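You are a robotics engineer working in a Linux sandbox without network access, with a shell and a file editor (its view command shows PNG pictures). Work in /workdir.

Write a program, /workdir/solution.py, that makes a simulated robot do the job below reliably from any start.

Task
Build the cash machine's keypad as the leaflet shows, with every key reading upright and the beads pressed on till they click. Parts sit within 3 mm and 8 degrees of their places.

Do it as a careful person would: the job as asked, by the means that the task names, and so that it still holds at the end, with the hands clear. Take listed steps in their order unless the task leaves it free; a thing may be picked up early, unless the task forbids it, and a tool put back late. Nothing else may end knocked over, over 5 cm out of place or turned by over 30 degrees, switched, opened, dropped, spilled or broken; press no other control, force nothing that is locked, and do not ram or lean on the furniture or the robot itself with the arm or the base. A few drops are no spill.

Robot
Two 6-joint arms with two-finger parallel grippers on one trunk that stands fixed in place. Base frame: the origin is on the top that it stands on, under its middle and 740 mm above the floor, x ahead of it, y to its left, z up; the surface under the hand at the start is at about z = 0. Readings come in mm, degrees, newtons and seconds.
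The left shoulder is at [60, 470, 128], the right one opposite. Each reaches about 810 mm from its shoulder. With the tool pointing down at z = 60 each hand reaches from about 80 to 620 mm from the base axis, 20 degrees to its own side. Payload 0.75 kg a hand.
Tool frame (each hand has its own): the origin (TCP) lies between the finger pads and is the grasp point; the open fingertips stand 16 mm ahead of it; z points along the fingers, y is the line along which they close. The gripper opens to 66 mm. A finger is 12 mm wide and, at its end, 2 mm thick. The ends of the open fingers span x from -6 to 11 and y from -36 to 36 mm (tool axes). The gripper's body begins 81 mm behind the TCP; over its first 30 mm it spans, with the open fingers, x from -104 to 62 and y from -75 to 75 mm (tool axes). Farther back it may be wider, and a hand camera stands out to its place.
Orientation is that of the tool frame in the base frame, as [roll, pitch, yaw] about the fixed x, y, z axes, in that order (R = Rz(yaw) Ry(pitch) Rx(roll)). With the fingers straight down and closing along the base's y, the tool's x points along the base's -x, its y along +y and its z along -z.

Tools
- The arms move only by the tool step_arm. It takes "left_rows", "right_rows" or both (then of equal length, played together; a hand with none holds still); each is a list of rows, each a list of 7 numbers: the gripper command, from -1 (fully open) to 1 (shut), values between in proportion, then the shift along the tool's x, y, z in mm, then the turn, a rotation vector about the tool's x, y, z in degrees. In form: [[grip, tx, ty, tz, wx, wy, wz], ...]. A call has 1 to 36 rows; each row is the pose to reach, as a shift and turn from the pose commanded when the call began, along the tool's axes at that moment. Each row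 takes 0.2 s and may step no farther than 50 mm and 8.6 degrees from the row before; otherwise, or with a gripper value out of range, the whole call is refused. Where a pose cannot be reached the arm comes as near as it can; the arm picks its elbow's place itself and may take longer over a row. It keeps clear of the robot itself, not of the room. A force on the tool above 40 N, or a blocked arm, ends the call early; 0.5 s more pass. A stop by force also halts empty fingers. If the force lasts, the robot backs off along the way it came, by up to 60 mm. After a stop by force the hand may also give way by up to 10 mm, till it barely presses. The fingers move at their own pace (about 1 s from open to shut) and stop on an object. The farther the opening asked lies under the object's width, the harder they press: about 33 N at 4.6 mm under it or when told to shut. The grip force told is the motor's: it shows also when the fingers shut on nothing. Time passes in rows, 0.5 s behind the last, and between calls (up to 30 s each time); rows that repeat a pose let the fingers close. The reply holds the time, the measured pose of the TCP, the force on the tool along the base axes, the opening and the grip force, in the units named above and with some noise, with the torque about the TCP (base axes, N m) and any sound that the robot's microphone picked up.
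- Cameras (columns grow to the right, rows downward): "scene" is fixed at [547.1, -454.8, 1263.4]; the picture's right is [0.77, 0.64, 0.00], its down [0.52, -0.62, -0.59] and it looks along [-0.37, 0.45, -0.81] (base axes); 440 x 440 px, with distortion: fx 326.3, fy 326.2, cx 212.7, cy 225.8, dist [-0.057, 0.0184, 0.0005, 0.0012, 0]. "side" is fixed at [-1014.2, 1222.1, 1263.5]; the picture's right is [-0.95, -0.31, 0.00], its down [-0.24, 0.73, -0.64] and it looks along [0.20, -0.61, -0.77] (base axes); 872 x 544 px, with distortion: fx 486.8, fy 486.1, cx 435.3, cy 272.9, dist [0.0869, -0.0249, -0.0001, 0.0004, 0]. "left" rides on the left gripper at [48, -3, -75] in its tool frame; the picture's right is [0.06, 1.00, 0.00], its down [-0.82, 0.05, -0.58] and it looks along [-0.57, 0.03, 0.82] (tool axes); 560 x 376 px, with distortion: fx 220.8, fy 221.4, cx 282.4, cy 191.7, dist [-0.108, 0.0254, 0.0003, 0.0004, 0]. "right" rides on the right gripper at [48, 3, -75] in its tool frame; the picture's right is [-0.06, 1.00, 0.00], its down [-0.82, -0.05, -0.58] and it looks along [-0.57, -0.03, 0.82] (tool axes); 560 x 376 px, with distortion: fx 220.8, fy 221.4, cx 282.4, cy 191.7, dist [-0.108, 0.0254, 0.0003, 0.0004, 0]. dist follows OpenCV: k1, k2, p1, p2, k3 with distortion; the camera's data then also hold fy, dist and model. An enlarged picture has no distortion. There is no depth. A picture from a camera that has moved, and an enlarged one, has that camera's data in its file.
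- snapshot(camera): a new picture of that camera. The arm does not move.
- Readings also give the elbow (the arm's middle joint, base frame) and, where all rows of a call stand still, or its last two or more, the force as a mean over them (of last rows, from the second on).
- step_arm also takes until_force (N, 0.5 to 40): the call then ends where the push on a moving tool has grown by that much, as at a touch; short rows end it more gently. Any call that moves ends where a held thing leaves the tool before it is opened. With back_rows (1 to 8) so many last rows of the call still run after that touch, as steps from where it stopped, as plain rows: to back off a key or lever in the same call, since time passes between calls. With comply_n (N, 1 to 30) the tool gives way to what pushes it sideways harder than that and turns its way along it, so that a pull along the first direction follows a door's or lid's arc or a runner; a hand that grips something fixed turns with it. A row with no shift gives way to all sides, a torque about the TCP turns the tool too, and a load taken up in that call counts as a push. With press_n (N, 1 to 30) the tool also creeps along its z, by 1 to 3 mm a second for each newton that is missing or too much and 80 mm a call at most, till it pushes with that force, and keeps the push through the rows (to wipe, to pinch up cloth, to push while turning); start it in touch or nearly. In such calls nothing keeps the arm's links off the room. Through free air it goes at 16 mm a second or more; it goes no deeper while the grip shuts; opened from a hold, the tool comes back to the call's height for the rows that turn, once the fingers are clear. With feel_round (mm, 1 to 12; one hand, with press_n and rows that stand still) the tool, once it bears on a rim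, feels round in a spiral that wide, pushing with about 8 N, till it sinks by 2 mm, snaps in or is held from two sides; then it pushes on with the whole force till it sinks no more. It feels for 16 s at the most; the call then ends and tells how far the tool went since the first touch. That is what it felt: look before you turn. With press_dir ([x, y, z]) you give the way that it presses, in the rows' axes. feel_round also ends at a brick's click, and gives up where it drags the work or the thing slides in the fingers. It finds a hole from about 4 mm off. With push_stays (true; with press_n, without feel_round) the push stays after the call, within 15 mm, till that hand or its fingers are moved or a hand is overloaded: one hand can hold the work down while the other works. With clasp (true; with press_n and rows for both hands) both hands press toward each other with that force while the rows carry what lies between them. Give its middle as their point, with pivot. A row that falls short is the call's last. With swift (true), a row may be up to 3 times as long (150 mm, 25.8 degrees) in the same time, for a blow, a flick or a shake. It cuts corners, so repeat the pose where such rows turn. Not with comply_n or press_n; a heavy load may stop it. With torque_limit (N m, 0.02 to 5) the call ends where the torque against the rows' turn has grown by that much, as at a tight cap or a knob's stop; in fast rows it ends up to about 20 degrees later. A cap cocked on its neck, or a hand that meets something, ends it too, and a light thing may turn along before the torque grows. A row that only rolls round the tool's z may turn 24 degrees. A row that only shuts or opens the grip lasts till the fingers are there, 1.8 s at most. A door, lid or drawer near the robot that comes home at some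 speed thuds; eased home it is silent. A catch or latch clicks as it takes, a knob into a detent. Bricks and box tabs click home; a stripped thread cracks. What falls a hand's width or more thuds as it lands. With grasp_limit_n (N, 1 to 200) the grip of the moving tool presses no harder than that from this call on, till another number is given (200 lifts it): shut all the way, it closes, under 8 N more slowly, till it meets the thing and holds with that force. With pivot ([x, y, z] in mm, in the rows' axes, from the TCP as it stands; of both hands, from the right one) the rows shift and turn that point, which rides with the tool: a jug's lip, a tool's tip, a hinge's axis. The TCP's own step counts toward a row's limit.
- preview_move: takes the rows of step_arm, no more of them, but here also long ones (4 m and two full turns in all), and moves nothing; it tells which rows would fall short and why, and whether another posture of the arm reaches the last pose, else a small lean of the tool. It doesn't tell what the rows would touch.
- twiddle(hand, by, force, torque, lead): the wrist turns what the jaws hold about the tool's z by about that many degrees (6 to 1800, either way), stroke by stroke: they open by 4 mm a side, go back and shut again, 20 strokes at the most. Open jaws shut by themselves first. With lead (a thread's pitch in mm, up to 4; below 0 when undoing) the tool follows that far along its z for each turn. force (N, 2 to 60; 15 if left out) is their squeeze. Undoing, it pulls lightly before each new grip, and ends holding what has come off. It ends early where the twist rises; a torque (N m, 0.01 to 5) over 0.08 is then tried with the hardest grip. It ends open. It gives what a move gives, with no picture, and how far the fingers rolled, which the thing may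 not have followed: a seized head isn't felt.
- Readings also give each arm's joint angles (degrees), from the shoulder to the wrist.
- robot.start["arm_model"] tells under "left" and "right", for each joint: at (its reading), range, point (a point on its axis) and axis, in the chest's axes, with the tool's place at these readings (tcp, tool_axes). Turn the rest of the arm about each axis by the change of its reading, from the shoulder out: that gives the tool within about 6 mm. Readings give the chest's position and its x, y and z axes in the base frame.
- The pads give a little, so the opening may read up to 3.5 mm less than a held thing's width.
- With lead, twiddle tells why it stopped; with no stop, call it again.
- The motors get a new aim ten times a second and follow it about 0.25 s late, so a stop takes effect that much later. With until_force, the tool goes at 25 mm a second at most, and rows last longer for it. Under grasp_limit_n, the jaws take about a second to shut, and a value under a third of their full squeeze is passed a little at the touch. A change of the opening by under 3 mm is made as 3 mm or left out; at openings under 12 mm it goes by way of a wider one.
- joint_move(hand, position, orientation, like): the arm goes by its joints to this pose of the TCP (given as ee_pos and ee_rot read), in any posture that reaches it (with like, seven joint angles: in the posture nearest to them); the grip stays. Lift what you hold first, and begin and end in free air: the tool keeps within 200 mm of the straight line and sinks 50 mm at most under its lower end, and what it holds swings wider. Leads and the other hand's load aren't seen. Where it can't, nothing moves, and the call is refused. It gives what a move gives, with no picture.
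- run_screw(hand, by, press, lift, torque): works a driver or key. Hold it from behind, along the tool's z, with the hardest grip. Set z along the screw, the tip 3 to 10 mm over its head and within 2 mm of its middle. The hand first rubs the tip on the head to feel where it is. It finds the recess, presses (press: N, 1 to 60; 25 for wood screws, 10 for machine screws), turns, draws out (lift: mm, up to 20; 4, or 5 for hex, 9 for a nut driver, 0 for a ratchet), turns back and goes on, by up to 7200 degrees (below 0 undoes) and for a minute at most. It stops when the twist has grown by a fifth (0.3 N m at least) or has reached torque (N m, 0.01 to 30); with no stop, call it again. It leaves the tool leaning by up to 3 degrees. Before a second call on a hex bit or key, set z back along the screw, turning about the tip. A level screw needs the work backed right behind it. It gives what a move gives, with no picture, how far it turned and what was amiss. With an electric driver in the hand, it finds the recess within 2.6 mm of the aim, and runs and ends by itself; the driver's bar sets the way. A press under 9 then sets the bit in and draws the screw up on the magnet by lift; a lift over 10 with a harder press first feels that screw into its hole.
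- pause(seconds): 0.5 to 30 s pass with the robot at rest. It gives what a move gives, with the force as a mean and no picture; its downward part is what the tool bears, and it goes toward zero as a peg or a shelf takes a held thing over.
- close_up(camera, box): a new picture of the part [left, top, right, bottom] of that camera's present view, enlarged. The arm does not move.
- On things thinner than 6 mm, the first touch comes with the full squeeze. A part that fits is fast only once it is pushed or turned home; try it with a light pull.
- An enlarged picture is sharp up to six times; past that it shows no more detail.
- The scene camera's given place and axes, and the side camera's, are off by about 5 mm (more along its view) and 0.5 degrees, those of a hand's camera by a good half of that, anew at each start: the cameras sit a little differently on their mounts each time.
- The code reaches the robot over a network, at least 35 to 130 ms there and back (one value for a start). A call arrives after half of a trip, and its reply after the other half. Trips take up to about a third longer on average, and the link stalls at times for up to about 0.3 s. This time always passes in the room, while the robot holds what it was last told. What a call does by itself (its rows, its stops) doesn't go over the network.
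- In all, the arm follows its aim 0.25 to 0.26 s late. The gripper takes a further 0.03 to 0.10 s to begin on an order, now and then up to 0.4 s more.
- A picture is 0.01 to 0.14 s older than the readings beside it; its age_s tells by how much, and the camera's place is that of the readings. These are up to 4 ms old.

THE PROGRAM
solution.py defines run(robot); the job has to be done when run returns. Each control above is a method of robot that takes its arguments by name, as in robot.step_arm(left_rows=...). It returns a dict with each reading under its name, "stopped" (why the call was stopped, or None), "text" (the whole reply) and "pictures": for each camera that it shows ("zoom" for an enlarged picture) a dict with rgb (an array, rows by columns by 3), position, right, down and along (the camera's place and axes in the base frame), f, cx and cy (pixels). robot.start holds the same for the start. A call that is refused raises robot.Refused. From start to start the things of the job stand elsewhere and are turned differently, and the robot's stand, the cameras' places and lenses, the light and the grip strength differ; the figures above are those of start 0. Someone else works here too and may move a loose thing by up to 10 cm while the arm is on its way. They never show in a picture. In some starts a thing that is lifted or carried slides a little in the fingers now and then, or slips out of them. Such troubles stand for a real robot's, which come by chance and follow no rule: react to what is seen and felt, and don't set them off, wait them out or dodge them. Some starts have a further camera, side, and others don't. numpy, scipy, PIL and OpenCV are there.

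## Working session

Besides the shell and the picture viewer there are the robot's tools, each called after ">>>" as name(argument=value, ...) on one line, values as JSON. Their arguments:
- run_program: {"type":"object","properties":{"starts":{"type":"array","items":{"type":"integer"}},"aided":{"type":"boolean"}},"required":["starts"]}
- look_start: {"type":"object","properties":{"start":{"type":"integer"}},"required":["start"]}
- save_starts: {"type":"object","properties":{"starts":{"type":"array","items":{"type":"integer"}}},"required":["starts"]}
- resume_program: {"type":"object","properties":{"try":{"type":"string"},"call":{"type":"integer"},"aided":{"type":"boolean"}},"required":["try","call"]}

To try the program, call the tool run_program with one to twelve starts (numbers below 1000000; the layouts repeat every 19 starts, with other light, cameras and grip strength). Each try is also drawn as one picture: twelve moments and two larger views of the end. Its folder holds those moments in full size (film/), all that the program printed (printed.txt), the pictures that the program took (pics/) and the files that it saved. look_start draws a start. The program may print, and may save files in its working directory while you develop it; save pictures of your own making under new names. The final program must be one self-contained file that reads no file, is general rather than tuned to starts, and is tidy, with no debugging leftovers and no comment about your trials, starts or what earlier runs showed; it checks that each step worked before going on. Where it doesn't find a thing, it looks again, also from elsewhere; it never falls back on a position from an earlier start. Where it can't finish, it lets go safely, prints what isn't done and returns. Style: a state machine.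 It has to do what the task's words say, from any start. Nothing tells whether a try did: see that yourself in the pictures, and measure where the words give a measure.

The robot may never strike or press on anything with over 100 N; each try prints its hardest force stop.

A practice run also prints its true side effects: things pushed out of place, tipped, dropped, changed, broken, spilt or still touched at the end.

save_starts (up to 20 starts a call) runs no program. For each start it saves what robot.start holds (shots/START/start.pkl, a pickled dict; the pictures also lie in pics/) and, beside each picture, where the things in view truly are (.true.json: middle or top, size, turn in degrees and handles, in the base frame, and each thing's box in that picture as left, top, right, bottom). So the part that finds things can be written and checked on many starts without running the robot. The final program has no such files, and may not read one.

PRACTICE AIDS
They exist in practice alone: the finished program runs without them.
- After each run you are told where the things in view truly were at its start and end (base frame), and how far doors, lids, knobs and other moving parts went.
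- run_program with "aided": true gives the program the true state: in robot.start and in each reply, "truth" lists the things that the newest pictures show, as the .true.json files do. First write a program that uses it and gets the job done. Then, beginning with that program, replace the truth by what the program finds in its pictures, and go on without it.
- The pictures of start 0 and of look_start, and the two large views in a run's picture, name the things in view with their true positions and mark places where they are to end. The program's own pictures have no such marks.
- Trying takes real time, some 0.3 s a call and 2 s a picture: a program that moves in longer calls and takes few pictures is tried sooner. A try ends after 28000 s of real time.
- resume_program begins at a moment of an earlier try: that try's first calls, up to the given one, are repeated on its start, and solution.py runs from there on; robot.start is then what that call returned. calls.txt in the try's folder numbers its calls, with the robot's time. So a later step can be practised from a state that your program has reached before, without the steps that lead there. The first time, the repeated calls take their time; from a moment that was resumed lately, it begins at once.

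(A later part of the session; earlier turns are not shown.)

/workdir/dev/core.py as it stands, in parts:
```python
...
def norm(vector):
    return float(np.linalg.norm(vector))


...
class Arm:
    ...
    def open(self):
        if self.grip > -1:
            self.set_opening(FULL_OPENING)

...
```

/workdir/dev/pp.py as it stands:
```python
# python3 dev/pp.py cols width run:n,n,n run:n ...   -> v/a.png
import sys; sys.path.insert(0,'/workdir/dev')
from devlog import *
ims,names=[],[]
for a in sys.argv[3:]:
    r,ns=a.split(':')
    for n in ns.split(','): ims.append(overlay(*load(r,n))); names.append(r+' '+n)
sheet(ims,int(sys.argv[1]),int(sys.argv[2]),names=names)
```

View /workdir/v/a.png

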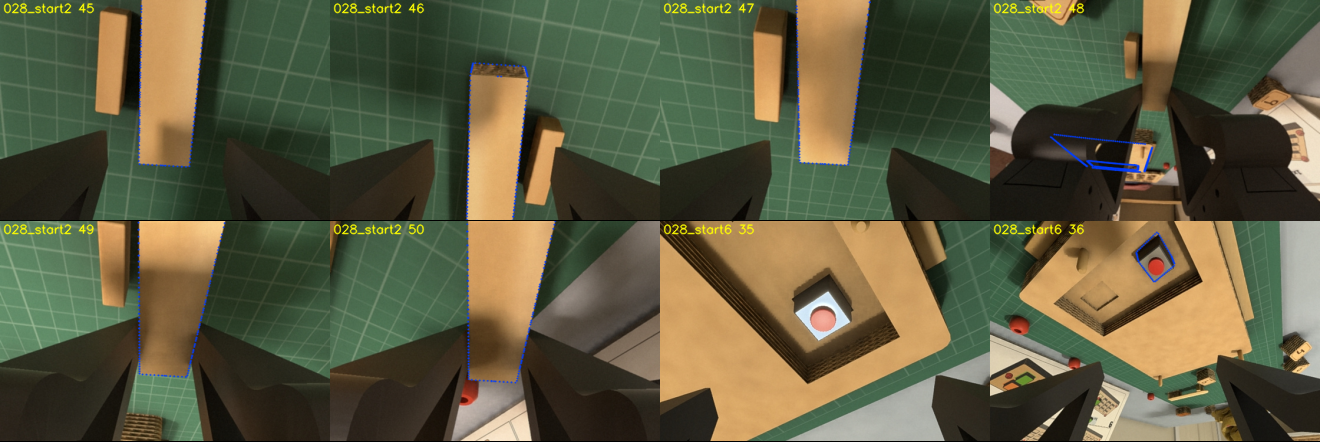

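```bash
cd /workdir; cat src/f_parts.py; sed -n 1,400p src/g_find.py
```

```text
# ---------------------------------------------------------------- the kit (as drawn in the leaflet)

HALF = {"key": (13, 13, 10.5), "cancel": (20, 15, 10.5), "confirm": (26, 15, 10.5), "switch": (10, 10, 6),
        "stick": (15, 9, 7.5), "bead": (8.5, 8.5, 7.5), "frame": (76, 102, 3)}
HALF = {kind: np.array(half, float) for kind, half in HALF.items()}
CORNERS = np.array(list(itertools.product((-1, 1), repeat=3)), float)
TONGUE_MIDDLE, TONGUE_HALF = np.array([-33.5, 0, 8.5]), np.array([48.5, 9, 1])
BASE_TOP = 32.0
FRAME_RACK, FRAME_THICKNESS = 20.0, 6.0
POCKET_MIDDLE, POCKET_HALF = np.array([0, -55.0, 0]), np.array([57.8, 26.9])
POCKET_DEPTH, RECESS_DEPTH = 15.0, 3.0
PEGS = np.array([(62.0, 91, 0), (-62, 91, 0), (0, -92, 0)])
PEG_HEIGHT = 17.0
PLAY = 0.6
KEY_PITCH = 38.0
KEY_SEATS = {str(n + 1): np.array([KEY_PITCH * (1 - n // 3), 66 - KEY_PITCH * (n % 3), 0]) for n in range(9)}
KEY_SEATS.update(confirm=np.array([-25.0, -56, 0]), cancel=np.array([31.0, -56, 0]))
RECESSES = {"switch": np.array([-32.0, -56, -POCKET_DEPTH]), "stick": np.array([32.0, -56, -POCKET_DEPTH])}
ORDER = ["switch", "stick", "frame", "bead 1", "bead 2", "bead 3", *KEY_SEATS]


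def kind_of(name):
    return "key" if name.isdigit() else name.split()[0]


def seat_of(name):
    """Pose of a seated part in the base's frame."""
    kind = kind_of(name)
    if kind == "bead":
        floor = PEGS[int(name[-1]) - 1] + Z * FRAME_THICKNESS
    elif name in RECESSES:
        floor = RECESSES[name] - Z * RECESS_DEPTH
    else:
        floor = KEY_SEATS.get(name, 0 * Z)
    return pose(floor + Z * HALF[kind][2])


def ring(radius, height, count=12):
    return circle(Z * height, radius, LINE, count).points


def rounded(half, radius, height):
    """A level rectangle with rounded corners."""
    return np.array([(*(corner[:2] * (half[:2] - radius + radius * np.array([math.cos(t), math.sin(t)]))), height)
                     for corner in CORNERS[::2] for t in np.radians([0, 45, 90])])


def block(half, radius, chamfer, rise):
    """A block with rounded corners whose lower edges are taken off."""
    return np.concatenate([rounded(half, radius, half[2]), rounded(half, radius, rise - half[2]),
                           rounded(half - chamfer, max(radius - chamfer, 0.1), -half[2])])


SOLIDS = {kind: [block(HALF[kind], 3.0, 0.8, 2.5)] for kind in ("key", "cancel", "confirm")}
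SOLIDS["frame"] = [block(HALF["frame"], 3.0, 0.0, 1.0)]
SOLIDS["switch"] = [block(HALF["switch"], 0.8, 0.7, 0.8), np.r_[ring(6, 6), ring(6, 9)]]
SOLIDS["stick"] = [CORNERS * HALF["stick"], TONGUE_MIDDLE + np.concatenate(
    [rounded(TONGUE_HALF, radius, height)[part] for radius, part in ((8.9, np.s_[:6]), (0.1, np.s_[6:])) for height in (-1, 1)])]
SOLIDS["bead"] = [np.concatenate([ring(r, z, 24) for r, z in ((5.55, 7.5), (8.45, 4.5), (8.45, -5.4), (6.9, -7.5))])]
BASE_SOLID = CORNERS * (76, 102, 12) - Z * 12
OVER = pose(axes=turn(X * 180))


@dataclass(eq=False)
class Part:
    """A piece of the kit. Its pose is that of the middle of its block, with z up and x ahead when it is seated."""
    kind: str
    pose: np.ndarray
    name: str = None
    seated: bool = False

    @property
    def place(self):
        return self.pose[:3, 3]

    def solids(self, frame=None):
        return [apply(self.pose if frame is None else frame, solid) for solid in SOLIDS[self.kind]]


def base_edges(view=None, frame=None):
    return rectangle(0 * Z, (76, 102), FALL, 10, 3) + rectangle(POCKET_MIDDLE, POCKET_HALF, RISE, 3)


@functools.cache
def frame_marks():
    edges = rectangle(3 * Z, HALF["frame"][:2], FALL, 10, 3)
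    for name, seat in KEY_SEATS.items():
        edges += rectangle(seat + 3 * Z, HALF[kind_of(name)][:2] + PLAY, RISE, 4, 3)
        if name.isdigit():
            edges += rectangle(seat + 3 * Z, (15, 15), LINE, 4, 3)
    return edges


def frame_edges(view=None, frame=None):
    return frame_marks()

# ---------------------------------------------------------------- finding parts in pictures

PEN_INSET = {"key": 1.75, "cancel": 1.4, "confirm": 1.4}
PLATE_HALF, PLATE_TOP = 9.1, 6.5
BORE = 3.2
SIDE_STEPS = np.array([np.r_[0, 0, 0, 4 * way] for way in (X, -X, Y, -Y)])
RESTING = (0.02, 0.02, 5, 4, 4, 0.02)
PATCH = 11.5 - np.stack(np.meshgrid(np.arange(24), np.arange(24), indexing="ij"), -1)
PATCH_CELL = {"key": (0.8, 0.8), "cancel": (0.5, 1.0), "confirm": (0.5, 1.0)}
# The writing on the keys, as 24 rows of 24 bits.
GLYPHS = {
    "1": "0000000000400000e00001e00007e0000ee0001cc00038c00070c00000c00000c00001c0"
         "000180000180000180000180000300000300000300000300000200000000000000000000",
    "2": "000f80001fe00018f00000300000380000380000300000700000700001e00003c0000f80"
         "001e0000780000f00001c00003f80001ffc0001fe0000000000000000000000000000000",
    "3": "000000000e00003fe0003ff00000700000700000700000700000f00007e0000fc00003c0"
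         "0000e000006000006000806001c0e000e0c000f380007f80003e00000000000000000000",
    "4": "00c00000c00001c00001c00001c00001c00001c70001870001870001830001c30001ff00"
         "00ff00007f00000300000300000300000300000300000300000000000000000000000000",
    "5": "00000000ffc000ffc001c3c001c00001c00001c00000f80000fe00000f800003800001c0"
         "0000c00000c00001c00001c001c18001ff8000ff00003e00000000000000000000000000",
    "6": "000180000300000600000e00000c00001800003800003000007000007f0000ff8000e180"
         "00c0c000c0c000c1c000e180007f80007f00001c00000000000000000000019f8001f000",
    "7": "000000000000007000007c00000f00000380000180000180001f00000fe0000360000300"
         "000300000600000600000600000600000600000600000400000000000000000000000000",
    "8": "003e0000ff8000c18000c0c000c0c000e180007380003f00001e00007e0000e70000c380"
         "01818001818001018001818001c38000ff00003c00000000000000000000000000000000",
    "9": "000000003f00007f8000e18000c18000c18000c18000c300006300007f00003f00000300"
         "00030000030000018000038000038000018000038000010000000000000001ff8001f900",
    "cancel": "00000000000000000000000000000000000438000478000440000440000443b9b443bbf4"
              "42aa5442aa7442aa6442aa447baabe73abb2208100000000000000000000000000000000",
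    "confirm": "00000000000000000000000000000000000000040030060070020040000042ef5647effe"
               "45e3aa45022a45062a45062a77062a220208000000000000000000000000000000000000",
}


def outline(view, frame, solids, spacing=1.5):
    """Edges of the silhouette that a body of convex solids shows to a view."""
    hulls, rims = [], []
    for solid in solids:
        uv = view.project(apply(frame, solid)).astype(np.float32)
        order = cv2.convexHull(uv, returnPoints=False).ravel()
        corners = solid[np.r_[order, order[0]]]
        sides = np.diff(corners, axis=0)
        marks = np.r_[0, np.cumsum(np.linalg.norm(sides, axis=1))]
        ticks = np.arange(spacing / 2, marks[-1], spacing)
        side = np.searchsorted(marks, ticks) - 1
        points = corners[side] + unit(sides[side]) * (ticks - marks[side])[:, None]
        hulls.append(uv[order])
        rims.append(Edges(points, unit(points - solid.mean(0)), unit(sides[side]), np.full(len(ticks), STEP)))
    if len(solids) == 1:
        return rims[0]
    outer = [[cv2.pointPolygonTest(hull, point, True) < -0.3 for point in view.project(apply(frame, rim.points)).tolist()]
             for rim, hull in zip(rims, hulls[::-1])]
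    return rims[0][np.array(outer[0])] + rims[1][np.array(outer[1])]


def part_edges(kind, sunk=0.0):
    """The function that gives the edges which a view shows of a kind of part, whose foot may be sunk in a hole."""
    half = HALF[kind]
    if kind == "switch":
        marks = circle(9 * Z, 6, STEP) + rectangle(PLATE_TOP * Z, (PLATE_HALF,) * 2, FALL, 1, 1.5)
    elif kind == "stick":
        marks = rectangle(TONGUE_MIDDLE + Z, TONGUE_HALF[:2], STEP, 8, 3)
    elif kind in PEN_INSET:
        marks = rectangle(half[2] * Z, half[:2] - PEN_INSET[kind], LINE, 2.5, 1.5)

    def visible(view, frame):
        sight = unit(apply(inverse(frame), view.eye))
        edges = outline(view, frame, SOLIDS[kind])
        edges = edges[edges.points[:, 2] > sunk - half[2] - 0.01]
        if kind == "bead":
            return edges + circle(math.copysign(half[2], sight[2]) * Z, BORE, RISE)
        return edges + marks if sight[2] > 0.3 else edges

    return frame_edges if kind == "frame" else visible


def quadrangles(view, point, radius):
    """Corners of the smooth four-sided patches that a view shows near a point."""
    scale, middle = view.scale(point), view.project(point)
    sigma = max(1.0, 0.2 * scale)
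    smooth = blur(view.log, sigma)
    slope = np.hypot(cv2.Sobel(smooth, -1, 1, 0), cv2.Sobel(smooth, -1, 0, 1)).max(-1) * sigma / 3.2
    found = []
    for threshold in (0.05, 0.09, 0.16, 0.28):
        count, labels, stats, centres = cv2.connectedComponentsWithStats((slope < threshold).astype(np.uint8), connectivity=4)
        for label in range(1, count):
            if not 60 < stats[label, 4] / scale ** 2 < 2200 or norm(centres[label] - middle) > radius * scale:
                continue
            rim = cv2.findContours((labels == label).astype(np.uint8), cv2.RETR_EXTERNAL, cv2.CHAIN_APPROX_NONE)[0][0]
            corners = four_corners(rim)
            if corners is not None and all(np.abs(corners.mean(0) - other.mean(0)).max() > scale or abs(
                    cv2.contourArea(corners) / cv2.contourArea(other) - 1) > 0.12 for other in found):
                found.append(corners)
    return found


def four_corners(contour):
    """Corners of a contour that is a quadrangle with rounded corners, counterclockwise in the picture."""
    hull = cv2.convexHull(contour, clockwise=True)[:, 0].astype(np.float32)
    area = cv2.contourArea(hull)
    if len(hull) < 4 or cv2.contourArea(contour) < 0.6 * area:
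        return None
    first, second = np.unravel_index(np.linalg.norm(hull[:, None] - hull, axis=-1).argmax(), (len(hull),) * 2)
    aside = (hull - hull[first]) @ ((hull[second] - hull[first])[::-1] * (1, -1))
    tips = sorted({first, second, aside.argmax(), aside.argmin()})
    if len(tips) < 4:
        return None
    lines = []
    for start, end in zip(tips, tips[1:] + [tips[0] + len(hull)]):
        chain = hull[np.arange(start, end + 1) % len(hull)]
        marks = np.r_[0, np.cumsum(np.linalg.norm(np.diff(chain, axis=0), axis=1))]
        ends = [[np.interp(share * marks[-1], marks, values) for values in chain.T] + [1] for share in (0.22, 0.78)]
        lines.append(np.cross(*ends))
    corners = np.cross(lines, np.roll(lines, 1, 0))
    if np.abs(corners[:, 2]).min() < 1e-6:
        return None
    corners = (corners[:, :2] / corners[:, 2:]).astype(np.float32)
    return corners if cv2.isContourConvex(corners) and 0.97 < cv2.contourArea(corners) / area < 1.13 else None


def face_poses(view, corners, half):
    """Poses of a level rectangle, seen from above, that has these corners in a view."""
    rays = np.ascontiguousarray(view.rays(corners)[:, :2])
    model = np.array([(1, 1, 0), (-1, 1, 0), (-1, -1, 0), (1, -1, 0)], float) * (*half, 0)
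    for start in range(1 if half[0] == half[1] else 2):
        _, turns, places, errors = cv2.solvePnPGeneric(model, np.roll(rays, start, 0), np.eye(3), None, flags=cv2.SOLVEPNP_IPPE)
        for vector, place, error in zip(turns, places, errors.ravel()):
            if error * place[2, 0] < min(0.6, 0.12 + 2.5 * errors.min() * place[2, 0]):
                yield view.camera @ pose(place.ravel(), cv2.Rodrigues(vector)[0])


def face_patch(view, frame, kind):
    """The middle of a key's face, straightened, as the share of light that ink takes away."""
    points = apply(frame, np.dstack([PATCH * PATCH_CELL[kind], np.full(PATCH.shape[:2], HALF[kind][2])]))
    patch = lookup(blur(view.grey, max(0.5, 0.25 * view.scale(frame[:3, 3]))), view.project(points))
    return cv2.morphologyEx(patch, cv2.MORPH_BLACKHAT, disc(3))


def glyph(name):
    bits = np.unpackbits(np.frombuffer(bytes.fromhex(GLYPHS[name]), np.uint8))
    return bits.reshape(PATCH.shape[:2]).astype(np.float32)


def read_face(view, frame, kind):
    """How well the writing on a face matches a key's, that key's name, and its pose with the writing upright."""
    patch = cv2.copyMakeBorder(blur(face_patch(view, frame, kind), 0.6), 1, 1, 1, 1, cv2.BORDER_CONSTANT)
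    readings = [(float(cv2.matchTemplate(np.rot90(patch, -quarters).copy(), blur(glyph(name), 0.7), cv2.TM_CCOEFF_NORMED).max()),
                 name, quarters)
                for name in GLYPHS if kind_of(name) == kind for quarters in range(0, 4, 1 if kind == "key" else 2)]
    score, name, quarters = max(readings)
    return score, name, frame @ flat(0, 0, 0, 90 * quarters)


def keys_in(view, point, radius):
    """The keys near a point whose faces a view shows, the clearest first."""
    found = []
    for corners in quadrangles(view, point, radius):
        for kind, inset in PEN_INSET.items():
            for face in face_poses(view, corners, HALF[kind][:2] - inset - 0.7):
                frame = face @ pose(-Z * HALF[kind][2])
                if abs(frame[2, 3] - point[2]) < 25:
                    fit = fit_edges([view], frame, part_edges(kind), (8, 8, 8, 5, 5, 5), (1.2, 0.8, 0.5))
                    score, name, frame = read_face(view, fit.pose, kind)
                    if fit.support > 0.55 and score > (0.75 if kind == "key" else 0.6):
                        found.append((score + fit.support, Part(kind, frame, name)))
    keys = []
    for _, key in sorted(found, key=lambda entry: -entry[0]):
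        if all(key.name != other.name and angle(key.place - view.eye, other.place - view.eye) > 4 for other in keys):
            keys.append(key)
    return keys


def resting_axes(kind):
    """Attitudes in which a part may lie on the bench."""
    def spun(axes, period, step=15):
        return [turn(Z * yaw) @ axes for yaw in range(0, period, step)]

    if kind == "bead":
        return [np.eye(3)] + spun(turn(X * 90), 180, 30)
    if kind == "switch":
        leaning = [turn(way * 24) @ axes for way in (X, -X, Y, -Y) for axes in spun(np.eye(3), 90)]
        return spun(np.eye(3), 90) + spun(turn(X * 90), 360) + leaning
    if kind == "stick":
        return [axes for tilt in (0 * X, 15 * Y, -13 * Y, 90 * X, -90 * X, 180 * X) for axes in spun(turn(tilt), 360, 8)]
    lying = spun(turn(X * 90), 180, 12)
    return lying + (spun(np.eye(3), 90) if kind == "key" else spun(turn(Y * 90), 180, 12) + spun(np.eye(3), 180))


WARM, RED, BLACK, PLAIN = range(4)


def painted(kind, frame, eye):
    """Convex pieces of a part with their colours, those at the back first."""
    sight = apply(inverse(frame), eye)
    if kind == "switch":
        body, button = (SOLIDS[kind][0], BLACK), (SOLIDS[kind][1], RED)
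        plate = CORNERS * (PLATE_HALF, PLATE_HALF, 0) + PLATE_TOP * Z, PLAIN
        return [body, plate, button] if sight[2] > 6 else [button, body]
    return [(solid, RED if kind == "bead" else WARM) for solid in SOLIDS[kind]]


def paints(view, point):
    """Masks of card, red and dark in a view, as they show near a point."""
    colours = view.colours
    card = morph(colours.warm & ~colours.red | colours.lime, cv2.MORPH_CLOSE, 1.2 * view.scale(point))
    around = view.cover(point + CORNERS * (40, 40, 0)) & ~view.hidden
    usual = np.percentile(colours.light[around], 65) if around.any() else 0
    dark = (colours.light < usual * np.where(colours.mat, 0.38, 0.68)) & ~card & ~colours.red
    return np.dstack([card, colours.red, dark]).astype(np.float32)


def colour_match(view, kind, frame):
    """The share of a part's silhouette that has the colours it should have."""
    masks, labels = paints(view, frame[:3, 3]), np.full(view.shape, PLAIN)
    for solid, colour in painted(kind, frame, view.eye):
        labels[view.cover(apply(frame, solid))] = colour
    shares = [masks[shown, colour].mean() for colour in (WARM, RED, BLACK)
              if (shown := (labels == colour) & ~view.hidden).sum() > 20]
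    return float(max(shares, default=0.0))


def shape_guesses(kind, views, point, reach, grounds):
    """Resting poses near a point, with how well their silhouettes match the views' colours; the best first."""
    cell, half = (1.5, 48) if kind == "stick" else (1.0, 26 + int(HALF[kind][0]))
    cells = int(reach / cell)
    ticks = np.arange(-half - cells, half + cells + 1) * cell
    level = point + np.dstack([*np.meshgrid(ticks, ticks, indexing="ij"), np.zeros((len(ticks),) * 2)])
    maps = [np.where(view.free(uv)[..., None], lookup(paints(view, point), uv), np.float32(0.3))
            for view in views for uv in [view.project(level)]]
    middle = np.concatenate(SOLIDS[kind]).mean(0)
    guesses = []
    for axes, ground in itertools.product(resting_axes(kind), grounds):
        lowest = (np.concatenate(SOLIDS[kind]) @ axes[2]).min()
        frame = pose((*(point - axes @ middle)[:2], ground - lowest), axes)
        score = np.zeros((2 * cells + 1,) * 2)
        for view, masks in zip(views, maps):
            labels = np.full((2 * half + 1,) * 2, 255, np.uint8)
            for solid, colour in painted(kind, frame, view.eye):
                rays = apply(frame, solid) - view.eye
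                spots = (view.eye + rays * (point[2] - view.eye[2]) / rays[:, 2:] - point)[:, 1::-1] / cell + half
                cv2.fillConvexPoly(labels, cv2.convexHull(np.round(8 * spots).astype(np.int32)), colour, shift=3)
            band = morph(labels < 255, cv2.MORPH_DILATE, 3) & (labels == 255) | (labels == PLAIN)
            shown = [colour for colour in (WARM, RED, BLACK) if (labels == colour).any()]
            for colour in shown:
                pattern = (labels == colour) / (labels == colour).sum() - band / band.sum()
                score += cv2.matchTemplate(masks[..., colour], pattern.astype(np.float32), cv2.TM_CCORR) / len(shown)
        best = np.unravel_index(np.argmax(score), score.shape)
        guesses.append((float(score.max()) / len(views), shifted(frame, (*(np.array(best) - cells) * cell, 0))))
    return sorted(guesses, key=lambda guess: -guess[0])


def fit_shape(kind, views, point, reach, grounds):
    """The best fit of a kind of part to the views near a point, and how convincing it is, from 0 to 1."""
    options = []
    for score, frame in shape_guesses(kind, views, point, reach, grounds)[:12]:
        if score > 0.4:
            fit = fit_edges(views, frame, part_edges(kind), (6, 6, 8, 3, 3, 1.5), (2.5, 1.5, 1.0, 0.6))
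            options.append((score * fit.support, fit))
    return max(options, key=lambda option: option[0], default=(0.0, None))


def refit(views, kind, frame, prior, starts=SIDE_STEPS, sunk=0.0):
    """Fit of a part that should be close to a pose, tried from several starts, or None if the views do not show it."""
    best = best_fit(views, frame, part_edges(kind, sunk), prior, (3, 2, 1.2, 0.8, 0.5), starts, 0.85)
    log('   refit', kind, best.support, best.seen, colour_match(views[-1], kind, best.pose), step_to(best.pose, frame))  #dbg
    show(views[-1], kind, best.pose)  #dbg
    return best if best.support > 0.55 and best.seen > 0.3 else None


def stick_ends(view, frame):
    edges = part_edges("stick")(view, frame)
    return edges[np.abs(edges.points[:, 0] + 45) > 29]


def fit_stick(views, frame):
    """Of the stick's poses that have the tongue much where a given one has it, the fit whose ends match the views best."""
    fits = []
    for way, shift in itertools.product((0 * X, X, Y, Z), (0, -8, 8, -16, 16)):
        rival = frame @ pose(TONGUE_MIDDLE + shift * X, turn(way * 180)) @ pose(-TONGUE_MIDDLE)
        fit = fit_edges(views, rival, part_edges("stick"), (6, 6, 6, 5, 5, 5), (4, 2.5, 1.5, 1.0, 0.6))
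        fit.support *= fit_edges(views, fit.pose, stick_ends, (0.3,) * 6, (0.6,)).support
        fits.append(fit)
    log('   stick', [round(float(max(f.support for f in fits[k:k + 5])), 2) for k in range(0, 20, 5)])  #dbg
    return max(fits, key=lambda fit: fit.support)


def at_rest(views, kind, frame, levels):
    """A fitted pose, made exactly level and set on a ground if it nearly is so, or if the views agree better with that."""
    if kind == "bead":
        side = unit(np.cross(Z, frame[:3, 2]) + 1e-6 * Y)
        frame = pose(frame[:3, 3], np.c_[np.cross(side, frame[:3, 2]), side, frame[:3, 2]])
    up = frame[:3, np.abs(frame[2, :3]).argmax()]
    up = up * np.sign(up[2])
    if angle(up, Z) > 15:
        return frame
    level = pose(frame[:3, 3], turn(unit(np.cross(up, Z)) * angle(up, Z)) @ frame[:3, :3])
    lowest = apply(level, np.concatenate(SOLIDS[kind]))[:, 2].min()
    edges_of, sight = part_edges(kind), frame[:3, 3] - views[-1].eye
    options = [(fit_edges(views, frame, edges_of, (0.02,) * 6, (0.6,)).support, frame)]
    for drop in np.subtract(levels, lowest):
        fit = best_fit(views, shifted(level, sight * drop / sight[2]), edges_of, RESTING, (1.5, 1.0, 0.6), SIDE_STEPS / 2, 0.85)
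        options.append((fit.support + (abs(drop) < 3 and angle(up, Z) < (12 if kind == "bead" else 6)), fit.pose))
    return max(options, key=lambda option: option[0])[1]


def is_level(kind, frame):
    return np.abs(frame[2, :3]).max() > 0.99999 or kind == "bead" and abs(frame[2, 2]) < 0.005


def fit_lying(views, kind, frame, levels):
    """The pose of a loose part that should be close to a given one, or None. One that lay level likely still does."""
    fit = refit(views, kind, frame, RESTING) if is_level(kind, frame) else None
    if fit is None or fit.support < 0.8:
        free = refit(views, kind, frame, (3, 3, 5, 4, 4, 1.5))
        if free and (fit is None or free.support > fit.support + 0.08):
            fit = free
    if fit is None or fit.support < 0.9 and kind != "frame" and colour_match(views[-1], kind, fit.pose) < 0.5:
        return None
    return fit.pose if kind == "bead" or is_level(kind, fit.pose) else at_rest(views, kind, fit.pose, levels)


def narrow_end(views, frame):
    """How clearly the views from a bead's side show its narrow face at the top end of a pose (below 0: at the other end)."""
    def misfit(view, end):
        edges_of = part_edges("bead")
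        end = fit_edges([view], end, edges_of, (6, 6, 8, 2, 2, 2), (1.2, 0.8, 0.5)).pose
        _, miss, found, in_sight = find_edges(view, end, edges_of(view, end), 0.8)
        return math.sqrt(np.where(found & in_sight, np.minimum(miss ** 2, 0.16), 0.16).mean())

    return sum(misfit(view, frame @ OVER) - misfit(view, frame) for view in views
               if abs(unit(view.eye - frame[:3, 3]) @ frame[:3, 2]) < 0.55)
```

```bash
cd /workdir; awk 'NR>=300 && NR<=700' runs/028_start217/log.txt | grep -E "^==|move|down|in hand|miss|TROUBLE|CHECK|shut" | cut -c1-130 | awk '/down|^==|move|TROUBLE|CHECK|shut/{print; next} n++<8{print}' | head -70
```

```text
   down [-0.3 0.6 -0.1 -1.9 -1.3 -2.8] [0.6 0.9 3.4]
   in hand [0.3 0.6 0.2 -7.2 -0.1 4.6]
   miss [-0.2 0.1 -0.4 -1.4 0.1 0.4]
   down [-0.3 0.5 -0.3 -1.5 -2.1 -2.2] [4.7 6.0 4.9]
   in hand [0.4 1.4 0.1 -9.2 -0.0 5.3]
   miss [0.1 -0.9 -0.2 -0.9 -0.3 -0.7]
   down [-0.0 0.4 -0.4 -1.7 -0.8 -2.3] [-3.2 -2.7 3.5]
   in hand [0.3 2.3 0.0 -8.6 -0.1 5.1]
   miss [-0.2 -0.6 -0.1 0.7 0.1 -0.8]
   down [-0.0 0.5 -0.3 -2.9 -1.2 -2.2] [-1.4 0.3 5.8]
   in hand [-0.4 2.8 0.3 -12.9 -0.1 6.7]
   miss [-0.5 -0.6 -0.1 -4.7 0.5 1.9]
   down [0.0 0.6 -0.3 -0.7 -1.7 -2.7] [1.2 3.2 5.2]
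   down [-0.3 0.7 -0.3 -2.5 -2.9 -3.1] [1.9 2.5 4.3]
   down [-0.1 0.5 -0.1 -1.9 -0.6 -2.2] [2.0 3.6 5.4]
   down [-0.2 0.6 -0.1 -2.7 -2.8 -2.9] [0.5 0.6 3.4]
   down [-0.1 0.4 -0.2 -1.4 -0.5 -2.2] [2.3 3.2 4.2]
   down [-0.3 0.7 -0.3 -3.7 -0.3 -3.2] [1.7 3.6 5.8]
   down [-0.5 0.4 -0.2 -0.5 -3.5 -2.4] [0.5 2.3 4.8]
   down [-0.1 0.5 -0.2 -2.6 -0.7 -2.4] [-1.1 -1.4 3.7]
   down [-0.1 0.6 -0.2 -0.1 -0.6 -2.7] [0.7 3.3 7.4]
   down [-0.1 0.3 -0.5 -0.3 -3.1 -2.5] [-2.9 -6.0 3.2]
   down [-0.1 0.4 -0.2 -1.6 0.3 -2.6] [-0.4 0.8 3.0]
   down [-0.2 0.6 -0.4 -2.1 -1.9 -2.4] [-0.6 -2.5 0.8]
TROUBLE the stick does not go into its seat
== RECOVER stick call 367 t 497 cpu 49
== CHOOSE stick call 379 t 514 cpu 50
 move stick left [258.7 59.2 15.5] cost 48.99 lean 10.00 10.08 gaps 7 7 caution 1.00
== PICK stick call 379 t 514 cpu 51
   shut 17.10 18
== STAGE stick call 392 t 535 cpu 51
== CHOOSE stick call 400 t 548 cpu 52
 move stick right final cost 9.29 lean 0.00 0.00 gaps 7 5 caution 1.00
== PICK stick call 400 t 548 cpu 52
   shut 17.10 18
== SEAT stick call 413 t 567 cpu 53
   down [-0.3 0.2 -0.2 -0.3 -1.5 -2.8] [2.1 1.9 6.9]
   down [-0.0 0.1 -0.1 -0.7 -0.7 0.6] [0.1 0.4 1.6]
== CHECK stick call 430 t 591 cpu 54
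CHECK stick 0 [0.1 -0.2 -0.2 0.2 0.4 0.1]
== CHOOSE stick call 432 t 591 cpu 54
 move frame right final cost 1.04 lean 0.00 0.18 gaps 7 7 caution 1.00
== PICK frame call 432 t 591 cpu 55
```

```bash
cd /workdir; grep -n "== PICK stick" runs/028_start217/log.txt; awk '/== CHOOSE switch/{n++} n>=3' runs/028_start217/log.txt | grep -E "^==|move|down|in hand|miss|pic|refit|glance|plate" | cut -c1-120 | awk '/== PICK stick/{f=1} f' | head -64
```

```text
256:== PICK stick call 204 t 306 cpu 42
608:== PICK stick call 379 t 514 cpu 51
638:== PICK stick call 400 t 548 cpu 52
== PICK stick call 204 t 306 cpu 42
   glance right True [-0.1 0.1 -0.1 0.0 0.3 -0.2] [46.0 49.0 46.0 14.0 73.0 -44.0]
   refit stick 1.00 0.71 0.63 [-0.0 -0.0 -0.0 0.0 -0.4 0.0]
      pic 41 call 209
   glance right True [0.0 -0.0 -0.0 -0.2 -0.0 0.3] [47.0 52.0 41.0 14.0 73.0 -43.0]
   refit stick 0.99 0.70 0.95 [-0.1 0.3 -0.2 0.0 0.4 -1.9]
      pic 42 call 219
   in hand [-0.2 0.2 0.3 0.2 -0.1 1.6]
== SEAT stick call 219 t 329 cpu 43
   glance right True [0.0 0.0 0.0 0.2 -0.1 -0.1] [52.0 14.0 108.0 -22.0 49.0 68.0]
   refit stick 0.91 0.75 0.91 [-0.5 0.3 -0.1 6.3 -0.1 -0.4]
      pic 43 call 224
   in hand [0.3 0.5 0.2 -5.7 -0.1 4.2]
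   plate 0.93 0.20 [0.1 -0.1 0.1 -0.0 -0.2 0.1]
      pic 44 call 224
   miss [0.2 -0.0 0.4 -6.3 -0.7 -8.6]
   glance right True [0.0 -0.0 0.0 0.0 0.1 0.1] [53.0 14.0 110.0 -23.0 47.0 69.0]
   refit stick 0.93 0.74 0.97 [-0.2 0.1 0.0 0.3 -0.0 0.0]
      pic 45 call 230
   in hand [0.4 0.5 0.1 -6.0 -0.0 4.3]
   plate 0.90 0.20 [0.0 -0.0 0.1 -0.2 -0.1 -0.0]
      pic 46 call 230
   miss [0.0 0.1 -0.0 -0.8 0.2 -0.2]
   down [-0.3 0.6 -0.1 -1.9 -1.3 -2.8] [0.6 0.9 3.4]
   glance right True [-0.0 0.0 0.0 0.1 -0.0 0.0] [53.0 14.0 111.0 -23.0 46.0 70.0]
   refit stick 0.94 0.75 0.98 [0.1 0.1 0.0 1.3 0.0 0.1]
      pic 47 call 237
   in hand [0.3 0.6 0.2 -7.2 -0.1 4.6]
   plate 0.92 0.20 [0.1 -0.1 0.1 -0.1 -0.1 0.1]
      pic 48 call 237
   miss [-0.2 0.1 -0.4 -1.4 0.1 0.4]
   down [-0.3 0.5 -0.3 -1.5 -2.1 -2.2] [4.7 6.0 4.9]
   glance right True [-0.0 0.0 0.0 -0.1 0.0 -0.1] [53.0 14.0 111.0 -23.0 47.0 70.0]
   refit stick 0.93 0.77 1.00 [-0.1 0.8 0.1 1.8 0.0 -0.1]
      pic 49 call 246
   in hand [0.4 1.4 0.1 -9.2 -0.0 5.3]
   plate 0.92 0.20 [0.0 -0.1 0.1 -0.2 -0.1 0.0]
      pic 50 call 246
   miss [0.1 -0.9 -0.2 -0.9 -0.3 -0.7]
   down [-0.0 0.4 -0.4 -1.7 -0.8 -2.3] [-3.2 -2.7 3.5]
   plate 0.94 0.26 [0.1 -0.1 0.2 0.4 -0.0 -0.0]
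      pic 51 call 251
   glance right False [-0.0 0.0 -0.0 -0.1 0.0 -0.0] [54.0 14.0 112.0 -25.0 46.0 72.0]
   refit stick 0.94 0.75 1.00 [0.1 0.8 0.1 -0.8 -0.0 -0.1]
      pic 52 call 252
   in hand [0.3 2.3 0.0 -8.6 -0.1 5.1]
   plate 0.90 0.20 [0.0 -0.0 0.2 -0.5 0.0 -0.0]
      pic 53 call 252
   miss [-0.2 -0.6 -0.1 0.7 0.1 -0.8]
   down [-0.0 0.5 -0.3 -2.9 -1.2 -2.2] [-1.4 0.3 5.8]
   glance right True [0.0 -0.0 0.0 0.1 0.1 -0.1] [54.0 14.0 112.0 -26.0 46.0 73.0]
   refit stick 0.92 0.81 0.89 [0.7 0.5 -0.0 4.4 0.1 0.1]
      pic 54 call 260
   in hand [-0.4 2.8 0.3 -12.9 -0.1 6.7]
   plate 0.92 0.20 [-0.0 -0.0 0.1 -0.1 0.1 -0.2]
      pic 55 call 260
   miss [-0.5 -0.6 -0.1 -4.7 0.5 1.9]
   glance right True [-0.0 -0.0 0.0 -0.0 -0.1 0.1] [55.0 13.0 112.0 -27.0 46.0 75.0]
   refit stick 0.94 0.79 0.94 [-0.2 0.2 -0.0 0.2 -0.0 -0.1]
      pic 56 call 264
   in hand [-0.2 3.0 0.2 -13.1 -0.1 6.9]
   plate 0.93 0.20 [-0.0 -0.1 0.2 -0.0 0.3 -0.0]
      pic 57 call 264
   miss [0.2 -0.2 0.1 -0.5 -0.1 -0.1]
```

```bash
cd /workdir; python3 dev/pp.py 3 440 028_start217:41,42,43,45,49,56; ls runs/028_start217/pics | grep png | sed -n '95,112p' | tr '\n' ' '
```

```text
1093_zoom.png 1094_right.png 1095_zoom.png 1097_right.png 1098_zoom.png 1099_right.png 109_zoom.png 1100_zoom.png 1102_right.png 1103_zoom.png 1104_right.png 1105_zoom.png 1107_right.png 1108_zoom.png 1109_right.png 1110_zoom.png 1112_right.png 1113_zoom.png 
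```

View /workdir/v/a.png

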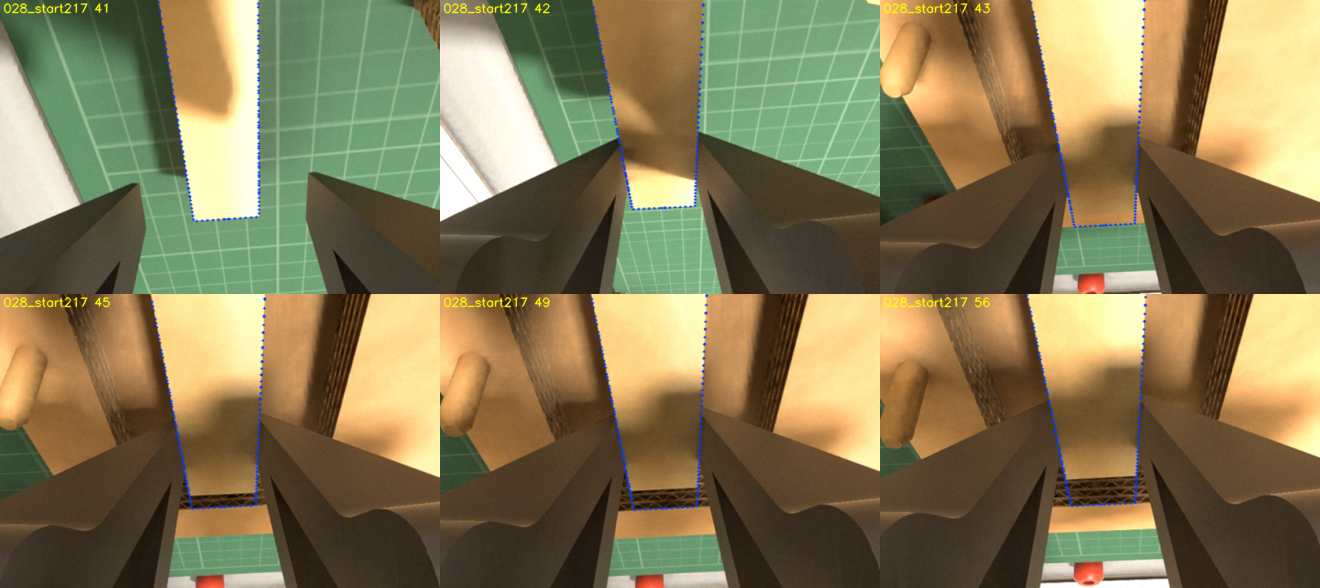

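```bash
cd /workdir; python3 - <<'E'
import glob,re,numpy as np
for f in sorted(glob.glob('runs/02[4-8]_start*/log.txt')):
    state=None; prev=None; out=[]
    for l in open(f):
        if l.startswith('=='): state=l.split()[1:3]
        m=re.match(r'   in hand \[(.*)\]',l)
        if m:
            v=np.array(m.group(1).split(),float)
            if state[0]!='PICK' and prev is not None and (np.linalg.norm(v[3:]-prev[3:])>1.8 or np.linalg.norm(v[:3]-prev[:3])>4): out.append('%s:%s'%(''.join(state),np.round(v-prev).astype(int).tolist()))
            prev=v
    if out: print(f[5:-8],' '.join(out).replace(', ',',')[:420])
E
cat dev/q22.py | head -40; sed -n 1,151p src/e_edges.py
```

```text
025_start202 SEATbead:[0,-6,0,1,0,1]
025_start205 SEATswitch:[0,0,0,-3,0,8] SEATbead:[1,-6,0,2,0,-1]
025_start207 SEATbead:[1,15,0,-5,0,2]
025_start209 SEATbead:[-1,-7,0,2,0,2] SEATbead:[0,7,0,-2,0,-1]
025_start213 STAGEswitch:[0,5,0,-2,0,1]
025_start214 STAGEstick:[-1,2,0,0,0,-2]
025_start215 SEATbead:[0,-4,0,2,0,-1]
028_start217 STAGEswitch:[0,-4,0,0,0,2] SEATstick:[0,0,0,-6,0,3] SEATstick:[0,1,0,-2,0,1] SEATstick:[-1,0,0,-4,0,2] SEATstick:[0,1,0,-3,0,1] SEATstick:[0,1,0,3,0,-1] SEATstick:[0,0,0,2,0,-1] SEATstick:[0,1,0,-3,0,2] SEATstick:[0,1,0,-3,0,2] SEATstick:[0,1,0,2,0,-1] SEATstick:[0,1,0,4,0,-2] SEATstick:[0,0,0,3,0,-2] SEATstick:[0,0,0,3,0,-2] RECOVERstick:[1,0,0,-2,0,1] RECOVERstick:[-1,0,0,5,0,-3]
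028_start8 STAGE3:[0,3,0,-1,0,-3]
# replays every PICK's first fit offline (enlarged view only)
from ck import *
import glob,devlog,re,collections
S=collections.defaultdict(list)
for d in sorted(glob.glob('/workdir/runs/025_start*')):
    run=d.split('/')[-1]; L=open(d+'/log.txt').read().split('\n')
    for i,l in enumerate(L):
        if not l.startswith('== PICK'): continue
        call=int(l.split('call ')[1].split()[0]); j=next(k for k in range(i,len(L)) if 'refit' in L[k]); n=int(L[j+1].split()[1])
        job,st=ck(run,call)
        if st.name!='PICK' or job.part.kind in('frame',): continue
        v,k,f=devlog.load(run,n); f0=job.move.pick.frame
        g=fit_lying([v],k,f0,job.bench.levels(job.part.place))
        sup=lambda p:fit_edges([v],p,part_edges(k),(.02,)*6,(.5,)).support
        if g is None: print(run[-3:],call,k,'None','old %.2f'%sup(f)); continue
        e=step_to(g,f); S[k].append(is_level(k,g))
        if norm(e[:3])>4 or norm(e[3:])>2.5: print(run[-3:],call,k,'lvl',is_level(k,f0),is_level(k,g),'new %.2f old %.2f'%(sup(g),sup(f)),'vs plan',step_to(g,f0),'z %.1f'%g[2,3])
print({k:(sum(v),len(v)) for k,v in S.items()})

# ---------------------------------------------------------------- fitting a pose to edges

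LINE, FALL, RISE, STEP = range(4)


@dataclass
class Edges:
    """Points on curves of a body, with the direction across each curve and what is seen there:
    a dark LINE, a FALL or RISE of brightness in that direction, or any STEP of colour."""
    points: np.ndarray
    across: np.ndarray
    along: np.ndarray
    look: np.ndarray

    def __add__(self, other):
        return Edges(*(np.concatenate(pair) for pair in zip(vars(self).values(), vars(other).values())))

    def __getitem__(self, chosen):
        return Edges(*(values[chosen] for values in vars(self).values()))


def segment(start, end, across, look, spacing=2.0):
    start, end = np.array(start, float), np.array(end, float)
    count = max(2, int(norm(end - start) / spacing))
    points = start + (end - start) * ((np.arange(count) + 0.5) / count)[:, None]
    return Edges(points, np.tile(across, (count, 1)).astype(float), np.tile(unit(end - start), (count, 1)),
                 np.full(count, look))


def rectangle(middle, half, look, corner=0.0, spacing=2.0):
    """The straight sides of a level rectangle; across points outward."""
    sides = []
    for out, way, depth, length in ((X, Y, *half), (-X, Y, *half), (Y, X, *half[::-1]), (-Y, X, *half[::-1])):
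        centre = np.array(middle, float) + out * depth
        sides.append(segment(centre - way * (length - corner), centre + way * (length - corner), out, look, spacing))
    return sum(sides[1:], sides[0])


def circle(middle, radius, look, count=20):
    turns = np.arange(count) * 2 * np.pi / count
    out = np.c_[np.cos(turns), np.sin(turns), np.zeros(count)]
    return Edges(middle + out * radius, out, np.cross(Z, out), np.full(count, look))


def find_edges(view, frame, edges, reach):
    """Searches across each edge point. Returns rows of equations for a step of the pose (right side in mm),
    which points found an edge, and which were in sight."""
    points = apply(frame, edges.points)
    uv = view.project(points)
    moves = np.stack([view.project(points + 0.5 * axis) - uv for axis in np.eye(3)], 1) * 2
    along = np.einsum("ni,nij->nj", edges.along @ frame[:3, :3].T, moves)
    across = np.einsum("ni,nij->nj", edges.across @ frame[:3, :3].T, moves)
    normal = unit(np.c_[-along[:, 1], along[:, 0]])
    normal *= np.where((normal * across).sum(1) < 0, -1, 1)[:, None]
    scale = view.focal[0] / np.maximum(view.local(points)[:, 2], 20)
    typical = float(np.median(scale))
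    sigma = max(0.9, 0.22 * typical)
    pad = int(6 * sigma) + 1
    span = int(2 * max(reach * typical, 2.0))
    offsets = np.arange(-span - pad, span + pad + 1) / 2
    samples = (uv[:, None, None] + normal[:, None, None] * offsets[None, None, :, None]
               + along[:, None, None] * np.linspace(-0.8, 0.8, 5)[None, :, None, None])
    in_sight = view.free(samples[:, 2, [pad // 2, span + pad, -pad // 2]]).all(1)
    profile = lookup(view.rgb, samples).mean(1)
    profile /= profile.mean(1, keepdims=True) + 6
    slope = gaussian_filter1d(profile, 2 * sigma, axis=1, order=1) * 5 * sigma
    grey = np.float32([0.4, 0.45, 0.15])
    trough = gaussian_filter1d(profile @ grey, 2 * sigma, axis=1, order=2) * 10 * sigma ** 2
    tint = np.linalg.norm(slope - slope.mean(-1, keepdims=True), axis=-1)
    responses = np.stack([trough, -slope @ grey, slope @ grey, np.hypot(slope @ grey, 3 * tint)])
    response = responses[edges.look, np.arange(len(uv)), pad - 1:len(offsets) - pad + 1]
    offsets = offsets[pad:-pad]
    middle = response[:, 1:-1]
    peaks = (middle >= response[:, :-2]) & (middle > response[:, 2:])
    merit = np.where(peaks, np.minimum(middle, 0.5 + 0.2 * middle), 0) * np.exp(-(2 * offsets / span) ** 2)
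    best, row = merit.argmax(1), np.arange(len(uv))
    before, top, after = (response[row, best + k] for k in range(3))
    miss = (offsets[best] + 0.25 * np.clip((after - before) / (2 * top - before - after + 1e-9), -1, 1)) / scale
    found = in_sight & (merit[row, best] > 0.02) & (top > np.where(edges.look == LINE, 0.08, 0.05))
    shift = np.einsum("nij,nj->ni", moves, normal) / scale[:, None]
    return np.c_[np.radians(np.cross(points - frame[:3, 3], shift)), shift], miss, found, in_sight


@dataclass
class Fit:
    pose: np.ndarray
    support: float
    seen: float
    covariance: np.ndarray = None


def fit_edges(views, frame, edges_of, prior, reaches, anchor=None):
    """Moves a pose until its edges lie on those of the pictures. edges_of(view, pose) gives the visible
    edges; prior is the covariance (or the spreads) of the pose about the anchor, or about where it starts."""
    anchor = frame if anchor is None else anchor
    stiffness = np.linalg.inv(prior) if np.ndim(prior) == 2 else np.diag(1 / np.square(np.array(prior, float)))
    for reach in reaches:
        parts = [find_edges(view, frame, edges_of(view, frame), reach) for view in views]
        design, miss, found, in_sight = (np.concatenate(column) for column in zip(*parts))
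        pull, step = stiffness @ step_to(anchor, frame), np.zeros(6)
        grain = max(0.15, 0.35 / min(view.scale(frame[:3, 3]) for view in views))
        for spread in np.geomspace(reach, max(reach / 5, grain), 5):
            weights = found / (1 + ((miss - design @ step) / spread) ** 2) ** 2 / max(grain, reach / 8) ** 2
            normal = design.T @ (design * weights[:, None]) + stiffness
            step = np.linalg.solve(normal, design.T @ (weights * miss) + pull)
        frame = nudged(frame, step)
    agreeing = found & (np.abs(miss - design @ step) < 2.5 * grain)
    return Fit(frame, agreeing.sum() / max(in_sight.sum(), 1), in_sight.mean(), np.linalg.inv(normal))


def best_fit(views, frame, edges_of, prior, reaches, starts, enough):
    """The best of the fits that start at a pose, searching far and near, and at these steps from it;
    one with enough support ends the search."""
    best = fit_edges(views, frame, edges_of, prior, reaches)
    for start, searches in [(np.zeros(6), reaches[-2:])] + [(start, reaches) for start in starts]:
        if best.support > enough:
            break
        fit = fit_edges(views, nudged(frame, start), edges_of, prior, searches, frame)
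        if fit.support > best.support + 0.03:
            best = fit
    return best


def finger_edges(opening):
    """The outline that the fingertips show to their camera."""
    edges = []
    for sign in (-1, 1):
        def corner(back, x, y):
            section = finger_section(back)
            return section[x], sign * (opening / 2 - 0.1 + section[y]), TIP - back
        edges += [segment(corner(0, 0, 2), corner(0, 1, 2), -sign * Y, RISE, 0.7)[1:-1],
                  segment(corner(1, 0, 2), corner(30, 0, 2), -sign * Y, RISE, 1.5),
                  segment(corner(1, 1, 3), corner(22, 1, 3), X, RISE, 1.5)]
    return sum(edges[1:], edges[0])


def fit_mount(arm, views):
    """Corrects the camera's place on the hand by where it sees the open fingers; returns whether it could."""
    edges = finger_edges(arm.opening)
    for view in views:
        view.camera, view.hidden = arm.mount, np.zeros(view.shape, bool)
    fits = [fit_edges(views[1::3], pose(start), lambda *_: edges, (0.4, 0.4, 0.4, 4, 4, 4), (5, 3, 2, 1, 0.7), np.eye(4))
            for start in ((0, 0, 0), (4, 3, 0), (4, -3, 0), (-4, 3, 0), (-4, -3, 0))]
    best = max(fits, key=lambda fit: fit.support)
    if best.support > 0.7:
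        arm.mount = inverse(best.pose) @ arm.mount
    hidden = finger_mask(views[0], arm.mount, arm.opening)
    for view in views:
        view.hidden = hidden
    return best.support > 0.7
```

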